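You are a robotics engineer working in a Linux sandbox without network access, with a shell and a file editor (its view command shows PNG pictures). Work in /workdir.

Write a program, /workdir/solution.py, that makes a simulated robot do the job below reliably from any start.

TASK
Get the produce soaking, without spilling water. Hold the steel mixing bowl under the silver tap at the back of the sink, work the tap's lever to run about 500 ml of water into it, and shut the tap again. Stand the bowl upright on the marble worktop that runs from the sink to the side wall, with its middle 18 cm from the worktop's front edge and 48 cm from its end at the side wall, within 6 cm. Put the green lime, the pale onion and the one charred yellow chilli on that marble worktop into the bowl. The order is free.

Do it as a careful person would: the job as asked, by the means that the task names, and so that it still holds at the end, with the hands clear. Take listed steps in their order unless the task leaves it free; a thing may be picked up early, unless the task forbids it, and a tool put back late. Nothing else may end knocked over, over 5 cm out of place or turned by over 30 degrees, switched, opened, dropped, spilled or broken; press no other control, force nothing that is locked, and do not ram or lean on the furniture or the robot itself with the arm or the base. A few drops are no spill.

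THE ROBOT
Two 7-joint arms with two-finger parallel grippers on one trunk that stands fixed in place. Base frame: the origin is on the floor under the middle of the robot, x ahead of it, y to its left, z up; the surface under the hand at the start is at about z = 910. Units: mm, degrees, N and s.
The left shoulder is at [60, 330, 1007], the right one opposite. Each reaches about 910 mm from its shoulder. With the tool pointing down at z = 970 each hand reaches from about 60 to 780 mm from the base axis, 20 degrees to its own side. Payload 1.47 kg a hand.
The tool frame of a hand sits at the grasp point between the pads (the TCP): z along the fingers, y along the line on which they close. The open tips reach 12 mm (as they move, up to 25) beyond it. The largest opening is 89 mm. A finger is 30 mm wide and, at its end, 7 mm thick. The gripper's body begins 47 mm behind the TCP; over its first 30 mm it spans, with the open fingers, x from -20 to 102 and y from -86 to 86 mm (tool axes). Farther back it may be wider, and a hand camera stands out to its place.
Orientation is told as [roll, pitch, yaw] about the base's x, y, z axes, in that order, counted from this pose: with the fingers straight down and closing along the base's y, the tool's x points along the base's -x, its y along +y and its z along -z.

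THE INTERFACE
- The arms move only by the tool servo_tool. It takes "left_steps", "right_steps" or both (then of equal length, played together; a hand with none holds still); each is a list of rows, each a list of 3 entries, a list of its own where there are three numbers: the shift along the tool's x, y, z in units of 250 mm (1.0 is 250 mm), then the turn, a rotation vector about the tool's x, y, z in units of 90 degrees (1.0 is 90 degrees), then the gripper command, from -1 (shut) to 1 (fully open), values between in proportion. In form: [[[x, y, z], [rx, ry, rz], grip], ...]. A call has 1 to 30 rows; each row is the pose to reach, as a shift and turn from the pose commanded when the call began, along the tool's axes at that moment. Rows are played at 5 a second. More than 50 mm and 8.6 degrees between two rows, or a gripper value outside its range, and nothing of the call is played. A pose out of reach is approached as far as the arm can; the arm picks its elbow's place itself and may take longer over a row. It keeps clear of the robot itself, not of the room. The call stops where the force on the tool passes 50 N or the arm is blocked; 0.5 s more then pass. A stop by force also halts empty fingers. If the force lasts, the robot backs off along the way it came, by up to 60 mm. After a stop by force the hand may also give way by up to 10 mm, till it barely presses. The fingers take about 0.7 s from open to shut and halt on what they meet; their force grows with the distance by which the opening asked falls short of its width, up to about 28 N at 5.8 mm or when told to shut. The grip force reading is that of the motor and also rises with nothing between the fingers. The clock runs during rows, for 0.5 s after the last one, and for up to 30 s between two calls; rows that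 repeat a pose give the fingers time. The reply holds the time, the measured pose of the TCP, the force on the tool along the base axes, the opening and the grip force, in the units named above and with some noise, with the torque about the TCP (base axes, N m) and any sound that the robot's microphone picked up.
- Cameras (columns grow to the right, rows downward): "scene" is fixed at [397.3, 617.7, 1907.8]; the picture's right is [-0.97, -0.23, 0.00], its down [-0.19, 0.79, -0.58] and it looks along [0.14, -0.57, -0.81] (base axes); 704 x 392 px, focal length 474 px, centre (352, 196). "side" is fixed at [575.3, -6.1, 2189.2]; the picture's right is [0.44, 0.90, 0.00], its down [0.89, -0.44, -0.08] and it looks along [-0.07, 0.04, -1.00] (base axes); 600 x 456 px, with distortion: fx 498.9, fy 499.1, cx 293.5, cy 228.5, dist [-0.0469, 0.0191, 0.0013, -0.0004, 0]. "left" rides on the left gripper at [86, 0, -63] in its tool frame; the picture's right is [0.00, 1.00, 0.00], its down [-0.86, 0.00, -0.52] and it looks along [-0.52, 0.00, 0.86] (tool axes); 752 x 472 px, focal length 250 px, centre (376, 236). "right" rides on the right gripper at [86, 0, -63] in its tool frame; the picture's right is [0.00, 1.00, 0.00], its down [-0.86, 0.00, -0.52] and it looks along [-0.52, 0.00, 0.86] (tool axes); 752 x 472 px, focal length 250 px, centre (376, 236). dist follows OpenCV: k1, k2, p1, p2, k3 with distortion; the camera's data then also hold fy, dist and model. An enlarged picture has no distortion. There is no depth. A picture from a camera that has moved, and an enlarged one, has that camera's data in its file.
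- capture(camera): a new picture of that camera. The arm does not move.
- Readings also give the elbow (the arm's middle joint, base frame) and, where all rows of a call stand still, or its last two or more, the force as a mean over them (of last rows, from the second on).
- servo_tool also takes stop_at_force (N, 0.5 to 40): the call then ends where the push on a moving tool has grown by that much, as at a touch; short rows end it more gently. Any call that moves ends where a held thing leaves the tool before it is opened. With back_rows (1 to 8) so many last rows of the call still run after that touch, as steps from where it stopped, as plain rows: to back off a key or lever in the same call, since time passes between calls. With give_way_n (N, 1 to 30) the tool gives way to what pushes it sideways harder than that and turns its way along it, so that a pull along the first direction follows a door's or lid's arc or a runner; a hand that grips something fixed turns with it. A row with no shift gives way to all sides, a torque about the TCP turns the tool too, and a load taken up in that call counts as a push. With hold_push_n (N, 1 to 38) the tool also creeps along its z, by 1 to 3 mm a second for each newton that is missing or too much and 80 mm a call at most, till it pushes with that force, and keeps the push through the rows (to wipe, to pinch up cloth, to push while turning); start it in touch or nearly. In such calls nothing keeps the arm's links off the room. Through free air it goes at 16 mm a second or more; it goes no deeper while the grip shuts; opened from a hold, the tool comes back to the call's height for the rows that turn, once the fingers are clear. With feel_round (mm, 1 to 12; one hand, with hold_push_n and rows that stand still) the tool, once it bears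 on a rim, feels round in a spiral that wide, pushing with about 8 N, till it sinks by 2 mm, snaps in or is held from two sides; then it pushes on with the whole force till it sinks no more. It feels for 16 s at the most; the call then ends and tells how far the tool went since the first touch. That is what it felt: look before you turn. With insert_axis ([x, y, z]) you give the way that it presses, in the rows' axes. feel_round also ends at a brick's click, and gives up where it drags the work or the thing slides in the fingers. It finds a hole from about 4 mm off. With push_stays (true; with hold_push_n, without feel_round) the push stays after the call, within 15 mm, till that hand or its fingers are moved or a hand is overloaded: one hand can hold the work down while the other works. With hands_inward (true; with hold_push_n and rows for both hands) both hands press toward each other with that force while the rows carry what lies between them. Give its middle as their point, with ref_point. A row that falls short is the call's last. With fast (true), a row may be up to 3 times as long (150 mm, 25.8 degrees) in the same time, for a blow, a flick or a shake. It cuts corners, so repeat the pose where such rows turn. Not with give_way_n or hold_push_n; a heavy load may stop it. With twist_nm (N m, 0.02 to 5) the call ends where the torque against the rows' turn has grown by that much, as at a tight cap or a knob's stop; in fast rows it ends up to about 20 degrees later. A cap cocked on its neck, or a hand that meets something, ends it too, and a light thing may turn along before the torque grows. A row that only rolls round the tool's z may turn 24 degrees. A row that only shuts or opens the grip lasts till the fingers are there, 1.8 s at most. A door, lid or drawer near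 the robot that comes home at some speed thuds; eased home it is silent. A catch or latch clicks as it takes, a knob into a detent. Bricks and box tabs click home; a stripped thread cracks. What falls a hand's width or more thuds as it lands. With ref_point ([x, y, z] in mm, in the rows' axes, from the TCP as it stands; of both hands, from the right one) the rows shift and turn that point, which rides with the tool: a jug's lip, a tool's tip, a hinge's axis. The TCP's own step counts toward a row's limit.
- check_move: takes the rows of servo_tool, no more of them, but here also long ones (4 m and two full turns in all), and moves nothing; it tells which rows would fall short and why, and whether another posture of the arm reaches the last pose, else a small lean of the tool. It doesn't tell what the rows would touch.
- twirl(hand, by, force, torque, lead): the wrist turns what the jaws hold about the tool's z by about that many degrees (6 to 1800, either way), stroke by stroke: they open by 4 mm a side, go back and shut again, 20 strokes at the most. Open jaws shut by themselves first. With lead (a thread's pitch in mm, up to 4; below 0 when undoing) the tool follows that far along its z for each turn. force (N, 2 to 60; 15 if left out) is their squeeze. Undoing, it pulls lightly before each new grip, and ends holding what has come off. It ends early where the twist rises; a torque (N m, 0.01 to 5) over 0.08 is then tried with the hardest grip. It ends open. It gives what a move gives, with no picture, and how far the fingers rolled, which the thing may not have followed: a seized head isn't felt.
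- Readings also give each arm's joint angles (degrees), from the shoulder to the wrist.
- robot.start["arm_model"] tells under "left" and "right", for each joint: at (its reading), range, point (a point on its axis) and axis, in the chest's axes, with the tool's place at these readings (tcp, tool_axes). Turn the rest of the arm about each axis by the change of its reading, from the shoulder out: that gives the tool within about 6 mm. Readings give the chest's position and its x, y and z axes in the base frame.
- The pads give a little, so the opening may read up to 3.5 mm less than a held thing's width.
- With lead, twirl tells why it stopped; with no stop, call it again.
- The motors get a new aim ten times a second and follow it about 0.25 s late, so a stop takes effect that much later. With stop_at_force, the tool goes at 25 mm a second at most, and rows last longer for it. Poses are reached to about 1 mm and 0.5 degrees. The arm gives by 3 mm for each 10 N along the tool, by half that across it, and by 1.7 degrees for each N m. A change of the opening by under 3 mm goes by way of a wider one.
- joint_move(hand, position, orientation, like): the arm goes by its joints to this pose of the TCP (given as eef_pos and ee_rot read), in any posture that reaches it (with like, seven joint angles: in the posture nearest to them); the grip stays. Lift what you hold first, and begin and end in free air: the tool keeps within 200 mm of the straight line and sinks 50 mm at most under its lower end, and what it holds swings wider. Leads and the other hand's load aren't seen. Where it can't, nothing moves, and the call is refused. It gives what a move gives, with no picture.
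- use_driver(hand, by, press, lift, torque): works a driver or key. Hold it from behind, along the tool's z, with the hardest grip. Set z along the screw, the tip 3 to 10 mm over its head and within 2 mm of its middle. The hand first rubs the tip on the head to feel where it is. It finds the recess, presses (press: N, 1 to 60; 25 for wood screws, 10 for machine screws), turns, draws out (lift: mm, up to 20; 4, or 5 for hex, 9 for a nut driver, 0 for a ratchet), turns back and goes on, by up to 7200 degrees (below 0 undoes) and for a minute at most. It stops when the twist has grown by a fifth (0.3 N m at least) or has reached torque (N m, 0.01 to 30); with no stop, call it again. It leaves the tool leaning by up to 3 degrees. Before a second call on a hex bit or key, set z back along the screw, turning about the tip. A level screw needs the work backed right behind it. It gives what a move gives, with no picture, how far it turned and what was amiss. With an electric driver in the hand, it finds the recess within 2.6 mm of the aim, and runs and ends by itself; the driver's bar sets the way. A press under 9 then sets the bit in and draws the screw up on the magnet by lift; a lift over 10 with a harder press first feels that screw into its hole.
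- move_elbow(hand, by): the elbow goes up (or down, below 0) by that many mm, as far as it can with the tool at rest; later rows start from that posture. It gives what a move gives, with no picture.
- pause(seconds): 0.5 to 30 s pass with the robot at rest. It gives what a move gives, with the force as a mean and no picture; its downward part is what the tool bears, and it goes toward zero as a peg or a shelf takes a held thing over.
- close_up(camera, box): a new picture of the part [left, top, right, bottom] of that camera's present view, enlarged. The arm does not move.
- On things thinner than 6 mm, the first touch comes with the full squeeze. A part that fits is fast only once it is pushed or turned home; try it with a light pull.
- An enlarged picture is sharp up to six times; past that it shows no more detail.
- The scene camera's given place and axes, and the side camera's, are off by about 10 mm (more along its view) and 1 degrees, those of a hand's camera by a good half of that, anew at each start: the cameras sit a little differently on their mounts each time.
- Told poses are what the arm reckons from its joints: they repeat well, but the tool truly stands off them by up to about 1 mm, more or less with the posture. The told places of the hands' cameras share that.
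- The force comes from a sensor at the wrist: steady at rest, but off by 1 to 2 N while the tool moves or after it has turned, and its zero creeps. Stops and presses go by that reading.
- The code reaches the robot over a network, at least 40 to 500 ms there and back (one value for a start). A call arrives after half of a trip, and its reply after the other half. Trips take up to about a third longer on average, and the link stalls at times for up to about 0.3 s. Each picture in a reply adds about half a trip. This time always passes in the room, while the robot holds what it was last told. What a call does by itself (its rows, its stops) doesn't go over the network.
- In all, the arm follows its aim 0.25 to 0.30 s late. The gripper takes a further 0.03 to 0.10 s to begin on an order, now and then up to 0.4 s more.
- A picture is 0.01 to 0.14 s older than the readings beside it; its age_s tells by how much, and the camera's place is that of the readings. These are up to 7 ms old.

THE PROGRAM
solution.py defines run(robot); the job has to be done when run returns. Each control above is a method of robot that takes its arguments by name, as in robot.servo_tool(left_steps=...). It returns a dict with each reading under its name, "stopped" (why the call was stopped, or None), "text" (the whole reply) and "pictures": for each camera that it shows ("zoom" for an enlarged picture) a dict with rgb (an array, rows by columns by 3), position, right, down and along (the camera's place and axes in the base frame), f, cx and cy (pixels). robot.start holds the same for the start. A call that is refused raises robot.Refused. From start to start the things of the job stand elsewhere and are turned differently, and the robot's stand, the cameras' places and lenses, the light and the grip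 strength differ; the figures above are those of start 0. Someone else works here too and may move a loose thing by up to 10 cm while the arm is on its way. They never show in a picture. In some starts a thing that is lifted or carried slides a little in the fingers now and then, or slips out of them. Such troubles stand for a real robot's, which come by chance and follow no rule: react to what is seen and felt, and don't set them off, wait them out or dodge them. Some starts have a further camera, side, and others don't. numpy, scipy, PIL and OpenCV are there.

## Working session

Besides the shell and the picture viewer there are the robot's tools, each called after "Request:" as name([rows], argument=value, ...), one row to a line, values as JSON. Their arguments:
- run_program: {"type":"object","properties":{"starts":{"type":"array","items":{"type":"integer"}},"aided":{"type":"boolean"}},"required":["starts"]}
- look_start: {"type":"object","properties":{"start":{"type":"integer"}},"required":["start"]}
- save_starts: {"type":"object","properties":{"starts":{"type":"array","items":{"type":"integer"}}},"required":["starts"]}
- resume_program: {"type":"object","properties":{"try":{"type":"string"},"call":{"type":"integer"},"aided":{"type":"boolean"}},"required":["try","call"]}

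Start 0 reads:
time: 0.0
left_eef_pos: [313.1, 67.0, 1269.7]
left_ee_rot: [0.0, 0.0, 0.0]
left_contact_force: [0.0, 0.0, 0.0]
left_wrist_torque: [0.0, 0.0, 0.0]
left_opening: 88.8
left_finger_force: 0.1
left_joint angles: [39.2, -8.5, 5.7, 74.1, 0.9, 114.4, -134.8]
left_elbow: [63.1, 321.2, 1304.9]
right_eef_pos: [340.6, -193.7, 1269.8]
right_ee_rot: [-0.1, 0.1, -0.1]
right_contact_force: [0.0, 0.0, 0.0]
right_wrist_torque: [0.0, 0.0, 0.0]
right_opening: 88.8
right_finger_force: 0.1
right_joint angles: [71.9, -22.3, -28.7, 82.7, -11.8, 116.7, -140.3]
right_elbow: [63.1, -403.0, 1295.9]
chest position: [0.1, 0.1, 1007.0]
chest axes: [[1.0, -0.0002, 0.0], [0.0002, 1.0, 0.0], [0.0, 0.0, 1.0]]
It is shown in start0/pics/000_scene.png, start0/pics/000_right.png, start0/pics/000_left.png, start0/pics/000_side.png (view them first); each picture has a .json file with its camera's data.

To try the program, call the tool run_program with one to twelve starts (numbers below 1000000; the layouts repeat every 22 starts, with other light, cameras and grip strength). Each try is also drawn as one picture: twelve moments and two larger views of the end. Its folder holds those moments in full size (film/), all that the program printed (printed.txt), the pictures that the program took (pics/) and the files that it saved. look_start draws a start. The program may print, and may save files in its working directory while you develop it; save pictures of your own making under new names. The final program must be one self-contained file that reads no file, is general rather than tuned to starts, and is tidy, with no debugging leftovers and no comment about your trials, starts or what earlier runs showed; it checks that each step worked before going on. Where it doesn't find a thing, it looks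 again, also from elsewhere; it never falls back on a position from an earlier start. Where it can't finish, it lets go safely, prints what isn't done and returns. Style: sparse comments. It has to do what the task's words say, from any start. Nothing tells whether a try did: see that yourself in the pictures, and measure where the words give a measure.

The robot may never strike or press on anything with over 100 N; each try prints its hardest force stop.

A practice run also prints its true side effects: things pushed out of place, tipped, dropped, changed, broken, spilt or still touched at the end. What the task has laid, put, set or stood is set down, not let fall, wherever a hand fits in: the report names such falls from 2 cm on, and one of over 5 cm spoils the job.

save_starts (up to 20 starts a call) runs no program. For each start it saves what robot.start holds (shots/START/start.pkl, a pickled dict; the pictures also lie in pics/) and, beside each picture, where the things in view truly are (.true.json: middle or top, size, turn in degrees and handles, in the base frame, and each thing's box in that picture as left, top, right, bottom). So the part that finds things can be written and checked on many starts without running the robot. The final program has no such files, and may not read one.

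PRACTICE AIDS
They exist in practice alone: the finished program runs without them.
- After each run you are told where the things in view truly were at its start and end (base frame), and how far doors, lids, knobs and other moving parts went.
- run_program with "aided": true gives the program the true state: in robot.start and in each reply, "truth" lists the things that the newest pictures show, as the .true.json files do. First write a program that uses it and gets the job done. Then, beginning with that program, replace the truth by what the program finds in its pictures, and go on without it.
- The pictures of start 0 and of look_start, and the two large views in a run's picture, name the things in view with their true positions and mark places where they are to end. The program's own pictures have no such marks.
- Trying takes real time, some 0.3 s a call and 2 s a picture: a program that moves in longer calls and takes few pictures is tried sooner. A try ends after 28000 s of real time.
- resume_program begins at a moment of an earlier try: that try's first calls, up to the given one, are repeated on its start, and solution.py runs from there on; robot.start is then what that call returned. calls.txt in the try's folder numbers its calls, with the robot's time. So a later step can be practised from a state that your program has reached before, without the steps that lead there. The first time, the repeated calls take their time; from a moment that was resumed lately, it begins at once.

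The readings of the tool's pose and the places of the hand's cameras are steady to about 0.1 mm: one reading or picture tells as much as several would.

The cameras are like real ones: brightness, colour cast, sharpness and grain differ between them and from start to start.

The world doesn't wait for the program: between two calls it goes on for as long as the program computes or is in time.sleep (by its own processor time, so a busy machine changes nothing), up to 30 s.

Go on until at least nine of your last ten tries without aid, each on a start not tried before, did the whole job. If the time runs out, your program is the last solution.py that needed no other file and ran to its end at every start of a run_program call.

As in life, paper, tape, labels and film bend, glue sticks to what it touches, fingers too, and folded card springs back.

```bash
cd /workdir; ls -laR . | head -50; cat start0/pics/*.json; nproc; free -g; python3 -c "import cv2, numpy, scipy; print(cv2.__version__, numpy.__version__, scipy.__version__)"
```

```text
.:
total 16
drwxr-xr-x  4 agent agent 4096 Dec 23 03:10 .
drwxr-xr-x 22 root  root  4096 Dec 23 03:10 ..
drwxr-xr-x  2 agent agent 4096 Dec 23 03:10 pics
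drwxr-xr-x  3 agent agent 4096 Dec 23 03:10 start0

./pics:
total 8
drwxr-xr-x 2 agent agent 4096 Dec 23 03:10 .
drwxr-xr-x 4 agent agent 4096 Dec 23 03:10 ..

./start0:
total 12
drwxr-xr-x 3 agent agent 4096 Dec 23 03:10 .
drwxr-xr-x 4 agent agent 4096 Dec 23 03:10 ..
drwxr-xr-x 2 agent agent 4096 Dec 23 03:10 pics

./start0/pics:
total 1656
drwxr-xr-x 2 agent agent   4096 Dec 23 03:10 .
drwxr-xr-x 3 agent agent   4096 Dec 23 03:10 ..
-rw-r--r-- 1 agent agent    192 Jan  1  1970 000_left.json
-rw-r--r-- 1 agent agent 430397 Jan  1  1970 000_left.png
-rw-r--r-- 1 agent agent    193 Jan  1  1970 000_right.json
-rw-r--r-- 1 agent agent 385112 Jan  1  1970 000_right.png
-rw-r--r-- 1 agent agent    197 Jan  1  1970 000_scene.json
-rw-r--r-- 1 agent agent 398983 Jan  1  1970 000_scene.png
-rw-r--r-- 1 agent agent    271 Jan  1  1970 000_side.json
-rw-r--r-- 1 agent agent 442710 Jan  1  1970 000_side.png
{"position": [226.4, 68.0, 1332.1], "right": [0.0012, 1.0, 0.0016], "down": [0.8568, -0.0018, 0.5157], "along": [0.5157, 0.0008, -0.8568], "f": 249.6, "cx": 376.0, "cy": 236.0, "age_s": 0.044}{"position": [254.5, -193.4, 1332.4], "right": [0.0018, 1.0, -0.0009], "down": [0.8572, -0.001, 0.515], "along": [0.515, -0.0017, -0.8572], "f": 249.6, "cx": 376.0, "cy": 236.0, "age_s": 0.014}{"position": [397.3, 617.7, 1907.8], "right": [-0.9728, -0.2318, 0.0], "down": [-0.1883, 0.7901, -0.5833], "along": [0.1352, -0.5674, -0.8122], "f": 474.0, "cx": 352.0, "cy": 196.0, "age_s": 0.097}{"position": [575.3, -6.1, 2189.2], "right": [0.4429, 0.8966, 0.0], "down": [0.8936, -0.4414, -0.0814], "along": [-0.073, 0.036, -0.9967], "f": 498.9, "cx": 293.5, "cy": 228.5, "fy": 499.1, "dist": [-0.0469, 0.0191, 0.0013, -0.0004, 0], "model": "radial", "age_s": 0.068}2
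               total        used        free      shared  buff/cache   available
Mem:               3           0           3           0           0           3
Swap:              0           0           0
4.12.0 2.3.5 1.16.1
```

View /workdir/start0/pics/000_scene.png

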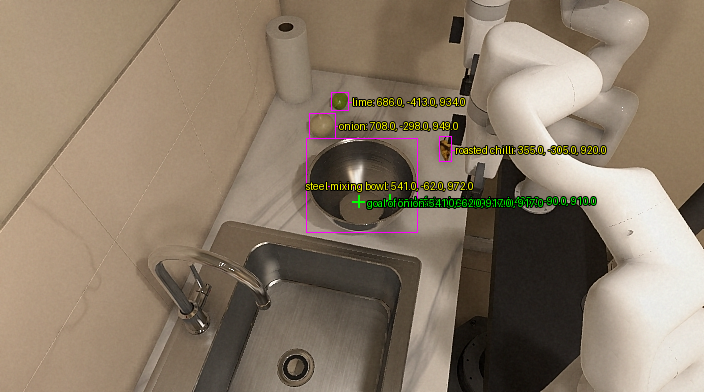

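View /workdir/start0/pics/000_right.png

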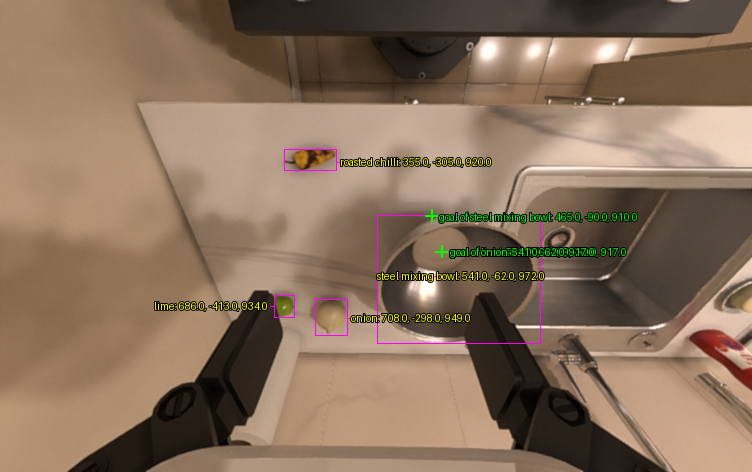

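View /workdir/start0/pics/000_left.png

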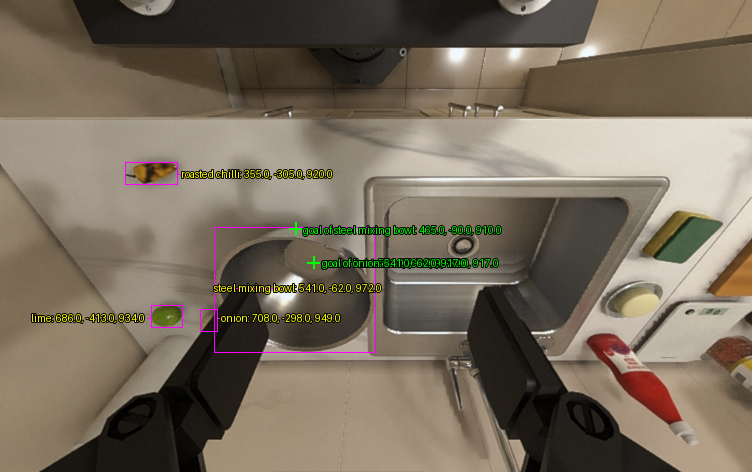

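View /workdir/start0/pics/000_side.png

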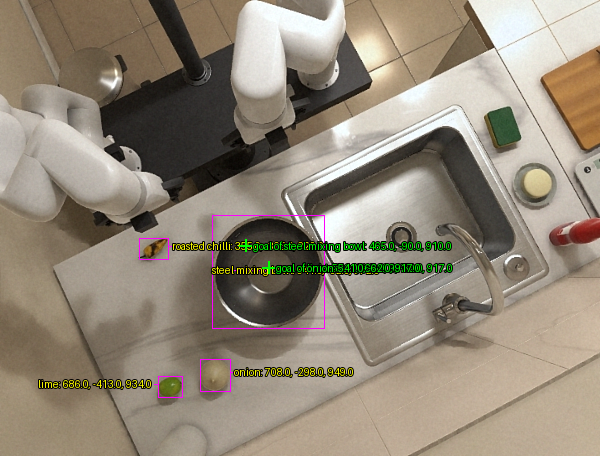

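Request:
save_starts(starts=[0,1,2,3,4,5,6,7,8,9,10,11,12,13,14,15,16,17,18,19])

```text
shots/0: start.pkl, pics/000_scene.true.json, pics/000_right.true.json, pics/000_left.true.json, pics/000_side.true.json
shots/1: start.pkl, pics/000_scene.true.json, pics/000_right.true.json, pics/000_left.true.json, pics/000_side.true.json
shots/2: start.pkl, pics/000_scene.true.json, pics/000_right.true.json, pics/000_left.true.json, pics/000_side.true.json
shots/3: start.pkl, pics/000_scene.true.json, pics/000_right.true.json, pics/000_left.true.json, pics/000_side.true.json
shots/4: start.pkl, pics/000_scene.true.json, pics/000_right.true.json, pics/000_left.true.json, pics/000_side.true.json
shots/5: start.pkl, pics/000_scene.true.json, pics/000_right.true.json, pics/000_left.true.json, pics/000_side.true.json
shots/6: start.pkl, pics/000_scene.true.json, pics/000_right.true.json, pics/000_left.true.json, pics/000_side.true.json
shots/7: start.pkl, pics/000_scene.true.json, pics/000_right.true.json, pics/000_left.true.json, pics/000_side.true.json
shots/8: start.pkl, pics/000_scene.true.json, pics/000_right.true.json, pics/000_left.true.json, pics/000_side.true.json
shots/9: start.pkl, pics/000_scene.true.json, pics/000_right.true.json, pics/000_left.true.json, pics/000_side.true.json
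shots/10: start.pkl, pics/000_scene.true.json, pics/000_right.true.json, pics/000_left.true.json, pics/000_side.true.json
shots/11: start.pkl, pics/000_scene.true.json, pics/000_right.true.json, pics/000_left.true.json, pics/000_side.true.json
shots/12: start.pkl, pics/000_scene.true.json, pics/000_right.true.json, pics/000_left.true.json, pics/000_side.true.json
shots/13: start.pkl, pics/000_scene.true.json, pics/000_right.true.json, pics/000_left.true.json, pics/000_side.true.json
shots/14: start.pkl, pics/000_scene.true.json, pics/000_right.true.json, pics/000_left.true.json, pics/000_side.true.json
shots/15: start.pkl, pics/000_scene.true.json, pics/000_right.true.json, pics/000_left.true.json, pics/000_side.true.json
shots/16: start.pkl, pics/000_scene.true.json, pics/000_right.true.json, pics/000_left.true.json, pics/000_side.true.json
shots/17: start.pkl, pics/000_scene.true.json, pics/000_right.true.json, pics/000_left.true.json, pics/000_side.true.json
shots/18: start.pkl, pics/000_scene.true.json, pics/000_right.true.json, pics/000_left.true.json, pics/000_side.true.json
shots/19: start.pkl, pics/000_scene.true.json, pics/000_right.true.json, pics/000_left.true.json, pics/000_side.true.json
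```

```bash
cd /workdir; ls shots/0 shots/0/pics; for c in scene right left side; do cat shots/0/pics/000_$c.true.json; echo; done; python3 -c "
import pickle
s=pickle.load(open('shots/0/start.pkl','rb'))
for k,v in s.items():
    if k!='pictures': print(k, v)
for k,v in s['pictures'].items(): print(k,{a:(b if a!='rgb' else b.shape) for a,b in v.items()})
"
```

```text
shots/0:
pics
start.pkl

shots/0/pics:
000_left.json
000_left.png
000_left.true.json
000_right.json
000_right.png
000_right.true.json
000_scene.json
000_scene.png
000_scene.true.json
000_side.json
000_side.png
000_side.true.json
{"time_s": 0.0, "things": [{"name": "steel mixing bowl", "centre": [541.0, -62.0, 972.0], "size": [260.0, 256.0, 125.0], "yaw": 8.0, "tilt": 0, "foot_top_z": [910.0, 1035.0], "box": [306, 138, 417, 232]}, {"name": "sink unit worktop", "top": [585.0, -270.0, 910.0], "size": [577.0, 596.0], "yaw": -90.0}, {"name": "roasted chilli", "centre": [355.0, -305.0, 920.0], "size": [88.0, 33.0, 21.0], "yaw": 103.0, "tilt": 6, "foot_top_z": [907.0, 933.0], "box": [439, 136, 451, 161]}, {"name": "lime", "centre": [686.0, -413.0, 934.0], "corners": [[704.0, -392.0, 936.0], [671.0, -390.0, 929.0], [668.0, -434.0, 931.0], [698.0, -437.0, 930.0]], "top_z": 957.0, "box": [331, 92, 348, 110]}, {"name": "onion", "centre": [708.0, -298.0, 949.0], "size": [74.0, 74.0, 78.0], "yaw": 102.0, "tilt": 0, "foot_top_z": [910.0, 988.0], "box": [309, 113, 335, 138]}]}
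{"time_s": 0.0, "things": [{"name": "steel mixing bowl", "centre": [541.0, -62.0, 972.0], "size": [260.0, 256.0, 125.0], "yaw": 8.0, "tilt": 0, "foot_top_z": [910.0, 1035.0], "box": [377, 215, 540, 343]}, {"name": "sink unit worktop", "top": [585.0, -270.0, 910.0], "size": [577.0, 596.0], "yaw": -90.0}, {"name": "roasted chilli", "centre": [355.0, -305.0, 920.0], "size": [88.0, 33.0, 21.0], "yaw": 103.0, "tilt": 6, "foot_top_z": [907.0, 933.0], "box": [284, 149, 336, 170]}, {"name": "lime", "centre": [686.0, -413.0, 934.0], "corners": [[704.0, -392.0, 936.0], [671.0, -390.0, 929.0], [668.0, -434.0, 931.0], [698.0, -437.0, 930.0]], "top_z": 957.0, "box": [274, 295, 294, 317]}, {"name": "onion", "centre": [708.0, -298.0, 949.0], "size": [74.0, 74.0, 78.0], "yaw": 102.0, "tilt": 0, "foot_top_z": [910.0, 988.0], "box": [315, 299, 347, 335]}]}
{"time_s": 0.0, "things": [{"name": "steel mixing bowl", "centre": [541.0, -62.0, 972.0], "size": [260.0, 256.0, 125.0], "yaw": 8.0, "tilt": 0, "foot_top_z": [910.0, 1035.0], "box": [214, 227, 375, 352]}, {"name": "sink unit worktop", "top": [585.0, -270.0, 910.0], "size": [577.0, 596.0], "yaw": -90.0}, {"name": "roasted chilli", "centre": [355.0, -305.0, 920.0], "size": [88.0, 33.0, 21.0], "yaw": 103.0, "tilt": 6, "foot_top_z": [907.0, 933.0], "box": [125, 162, 177, 184]}, {"name": "lime", "centre": [686.0, -413.0, 934.0], "corners": [[704.0, -392.0, 936.0], [671.0, -390.0, 929.0], [668.0, -434.0, 931.0], [698.0, -437.0, 930.0]], "top_z": 957.0, "box": [151, 305, 182, 327]}, {"name": "onion", "centre": [708.0, -298.0, 949.0], "size": [74.0, 74.0, 78.0], "yaw": 102.0, "tilt": 0, "foot_top_z": [910.0, 988.0], "box": [200, 309, 217, 331]}]}
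{"time_s": 0.0, "things": [{"name": "steel mixing bowl", "centre": [541.0, -62.0, 972.0], "size": [260.0, 256.0, 125.0], "yaw": 8.0, "tilt": 0, "foot_top_z": [910.0, 1035.0], "box": [212, 215, 324, 328]}, {"name": "sink unit worktop", "top": [585.0, -270.0, 910.0], "size": [577.0, 596.0], "yaw": -90.0}, {"name": "roasted chilli", "centre": [355.0, -305.0, 920.0], "size": [88.0, 33.0, 21.0], "yaw": 103.0, "tilt": 6, "foot_top_z": [907.0, 933.0], "box": [139, 238, 168, 259]}, {"name": "lime", "centre": [686.0, -413.0, 934.0], "corners": [[704.0, -392.0, 936.0], [671.0, -390.0, 929.0], [668.0, -434.0, 931.0], [698.0, -437.0, 930.0]], "top_z": 957.0, "box": [158, 376, 182, 397]}, {"name": "onion", "centre": [708.0, -298.0, 949.0], "size": [74.0, 74.0, 78.0], "yaw": 102.0, "tilt": 0, "foot_top_z": [910.0, 988.0], "box": [200, 359, 230, 391]}]}
stopped None
text time: 0.0
left_eef_pos: [313.1, 67.0, 1269.7]
left_ee_rot: [0.0, 0.0, 0.0]
left_contact_force: [0.0, 0.0, 0.0]
left_wrist_torque: [0.0, 0.0, 0.0]
left_opening: 88.8
left_finger_force: 0.1
left_joint angles: [39.2, -8.5, 5.7, 74.1, 0.9, 114.4, -134.8]
left_elbow: [63.1, 321.2, 1304.9]
right_eef_pos: [340.6, -193.7, 1269.8]
right_ee_rot: [-0.1, 0.1, -0.1]
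right_contact_force: [0.0, 0.0, 0.0]
right_wrist_torque: [0.0, 0.0, 0.0]
right_opening: 88.8
right_finger_force: 0.1
right_joint angles: [71.9, -22.3, -28.7, 82.7, -11.8, 116.7, -140.3]
right_elbow: [63.1, -403.0, 1295.9]
chest position: [0.1, 0.1, 1007.0]
chest axes: [[1.0, -0.0002, 0.0], [0.0002, 1.0, 0.0], [0.0, 0.0, 1.0]]
time 0.0
left_eef_pos [313.1, 67.0, 1269.7]
left_ee_rot [0.0, 0.0, 0.0]
left_contact_force [0.0, 0.0, 0.0]
left_wrist_torque [0.0, 0.0, 0.0]
left_opening 88.8
left_finger_force 0.1
left_joint angles [39.2, -8.5, 5.7, 74.1, 0.9, 114.4, -134.8]
left_elbow [63.1, 321.2, 1304.9]
right_eef_pos [340.6, -193.7, 1269.8]
right_ee_rot [-0.1, 0.1, -0.1]
right_contact_force [0.0, 0.0, 0.0]
right_wrist_torque [0.0, 0.0, 0.0]
right_opening 88.8
right_finger_force 0.1
right_joint angles [71.9, -22.3, -28.7, 82.7, -11.8, 116.7, -140.3]
right_elbow [63.1, -403.0, 1295.9]
chest position [0.1, 0.1, 1007.0]
chest axes [[1.0, -0.0002, 0.0], [0.0002, 1.0, 0.0], [0.0, 0.0, 1.0]]
arm_model {'left': {'at': [39.24, -8.48, 5.69, 74.09, 0.89, 114.38, -134.78], 'range': [[-175.0, 175.0], [-116.0, 118.0], [-175.0, 175.0], [-3.0, 181.0], [-175.0, 175.0], [-95.0, 178.0], [-175.0, 175.0]], 'point': [[60.0, 330.0, 0.0], [60.0, 330.0, 0.0], [26.5, 357.3, 289.8], [63.3, 320.6, 297.5], [259.6, 120.8, 509.3], [259.6, 120.8, 509.3], [313.1, 66.9, 412.2]], 'axis': [[0.0, 0.0, -1.0], [0.6325, 0.7745, 0.0], [0.1142, -0.0933, -0.9891], [0.7054, 0.7087, 0.0146], [-0.6415, 0.647, -0.4122], [0.71, 0.7042, 0.0004], [0.0002, -0.0007, 1.0]], 'slides': [False, False, False, False, False, False, False], 'tcp': [313.1, 67.1, 262.4], 'tool_axes': [[-1.0, 0.0003, 0.0002], [0.0003, 1.0, 0.0007], [-0.0002, 0.0007, -1.0]]}, 'right': {'at': [71.9, -22.32, -28.73, 82.71, -11.83, 116.7, -140.31], 'range': [[-175.0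, 175.0], [-116.0, 118.0], [-175.0, 175.0], [-3.0, 181.0], [-175.0, 175.0], [-95.0, 178.0], [-175.0, 175.0]], 'point': [[60.0, -330.0, 0.0], [60.0, -330.0, 0.0], [25.4, -435.8, 271.0], [62.6, -403.1, 288.5], [282.3, -241.5, 509.7], [282.3, -241.5, 509.7], [340.7, -193.2, 412.6]], 'axis': [[0.0, 0.0, 1.0], [-0.9505, 0.3108, 0.0], [-0.118, -0.361, 0.9251], [-0.6953, 0.6951, 0.1826], [0.6882, 0.5708, 0.4478], [-0.6381, 0.77, -0.0008], [-0.0009, -0.0018, -1.0]], 'slides': [False, False, False, False, False, False, False], 'tcp': [340.6, -193.4, 262.8], 'tool_axes': [[-1.0, 0.0007, 0.0009], [0.0007, 1.0, -0.0018], [-0.0009, -0.0018, -1.0]]}}
scene {'position': array([ 397.3,  617.7, 1907.8]), 'right': array([-0.9728, -0.2318,  0.    ]), 'down': array([-0.1883,  0.7901, -0.5833]), 'along': array([ 0.1352, -0.5674, -0.8122]), 'f': 474.0, 'cx': 352.0, 'cy': 196.0, 'age_s': 0.097, 'rgb': (392, 704, 3)}
right {'position': array([ 254.5, -193.4, 1332.4]), 'right': array([ 1.8e-03,  1.0e+00, -9.0e-04]), 'down': array([ 0.8572, -0.001 ,  0.515 ]), 'along': array([ 0.515 , -0.0017, -0.8572]), 'f': 249.6, 'cx': 376.0, 'cy': 236.0, 'age_s': 0.014, 'rgb': (472, 752, 3)}
left {'position': array([ 226.4,   68. , 1332.1]), 'right': array([0.0012, 1.    , 0.0016]), 'down': array([ 0.8568, -0.0018,  0.5157]), 'along': array([ 5.157e-01,  8.000e-04, -8.568e-01]), 'f': 249.6, 'cx': 376.0, 'cy': 236.0, 'age_s': 0.044, 'rgb': (472, 752, 3)}
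side {'position': array([ 575.3,   -6.1, 2189.2]), 'right': array([0.4429, 0.8966, 0.    ]), 'down': array([ 0.8936, -0.4414, -0.0814]), 'along': array([-0.073 ,  0.036 , -0.9967]), 'f': 498.9, 'cx': 293.5, 'cy': 228.5, 'fy': 499.1, 'dist': array([-0.0469,  0.0191,  0.0013, -0.0004,  0.    ]), 'model': 'radial', 'age_s': 0.068, 'rgb': (456, 600, 3)}
```

Request:
save_starts(starts=[20,21,22,23,24,25,26,27,28,29,30,31,32,33,34,35,36,37,38,39])

```text
shots/20: start.pkl, pics/000_scene.true.json, pics/000_right.true.json, pics/000_left.true.json, pics/000_side.true.json
shots/21: start.pkl, pics/000_scene.true.json, pics/000_right.true.json, pics/000_left.true.json, pics/000_side.true.json
shots/22: start.pkl, pics/000_scene.true.json, pics/000_right.true.json, pics/000_left.true.json, pics/000_side.true.json
shots/23: start.pkl, pics/000_scene.true.json, pics/000_right.true.json, pics/000_left.true.json, pics/000_side.true.json
shots/24: start.pkl, pics/000_scene.true.json, pics/000_right.true.json, pics/000_left.true.json, pics/000_side.true.json
shots/25: start.pkl, pics/000_scene.true.json, pics/000_right.true.json, pics/000_left.true.json, pics/000_side.true.json
shots/26: start.pkl, pics/000_scene.true.json, pics/000_right.true.json, pics/000_left.true.json, pics/000_side.true.json
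shots/27: start.pkl, pics/000_scene.true.json, pics/000_right.true.json, pics/000_left.true.json, pics/000_side.true.json
shots/28: start.pkl, pics/000_scene.true.json, pics/000_right.true.json, pics/000_left.true.json, pics/000_side.true.json
shots/29: start.pkl, pics/000_scene.true.json, pics/000_right.true.json, pics/000_left.true.json, pics/000_side.true.json
shots/30: start.pkl, pics/000_scene.true.json, pics/000_right.true.json, pics/000_left.true.json, pics/000_side.true.json
shots/31: start.pkl, pics/000_scene.true.json, pics/000_right.true.json, pics/000_left.true.json, pics/000_side.true.json
shots/32: start.pkl, pics/000_scene.true.json, pics/000_right.true.json, pics/000_left.true.json, pics/000_side.true.json
shots/33: start.pkl, pics/000_scene.true.json, pics/000_right.true.json, pics/000_left.true.json, pics/000_side.true.json
shots/34: start.pkl, pics/000_scene.true.json, pics/000_right.true.json, pics/000_left.true.json, pics/000_side.true.json
shots/35: start.pkl, pics/000_scene.true.json, pics/000_right.true.json, pics/000_left.true.json, pics/000_side.true.json
shots/36: start.pkl, pics/000_scene.true.json, pics/000_right.true.json, pics/000_left.true.json, pics/000_side.true.json
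shots/37: start.pkl, pics/000_scene.true.json, pics/000_right.true.json, pics/000_left.true.json
shots/38: start.pkl, pics/000_scene.true.json, pics/000_right.true.json, pics/000_left.true.json, pics/000_side.true.json
shots/39: start.pkl, pics/000_scene.true.json, pics/000_right.true.json, pics/000_left.true.json, pics/000_side.true.json
```

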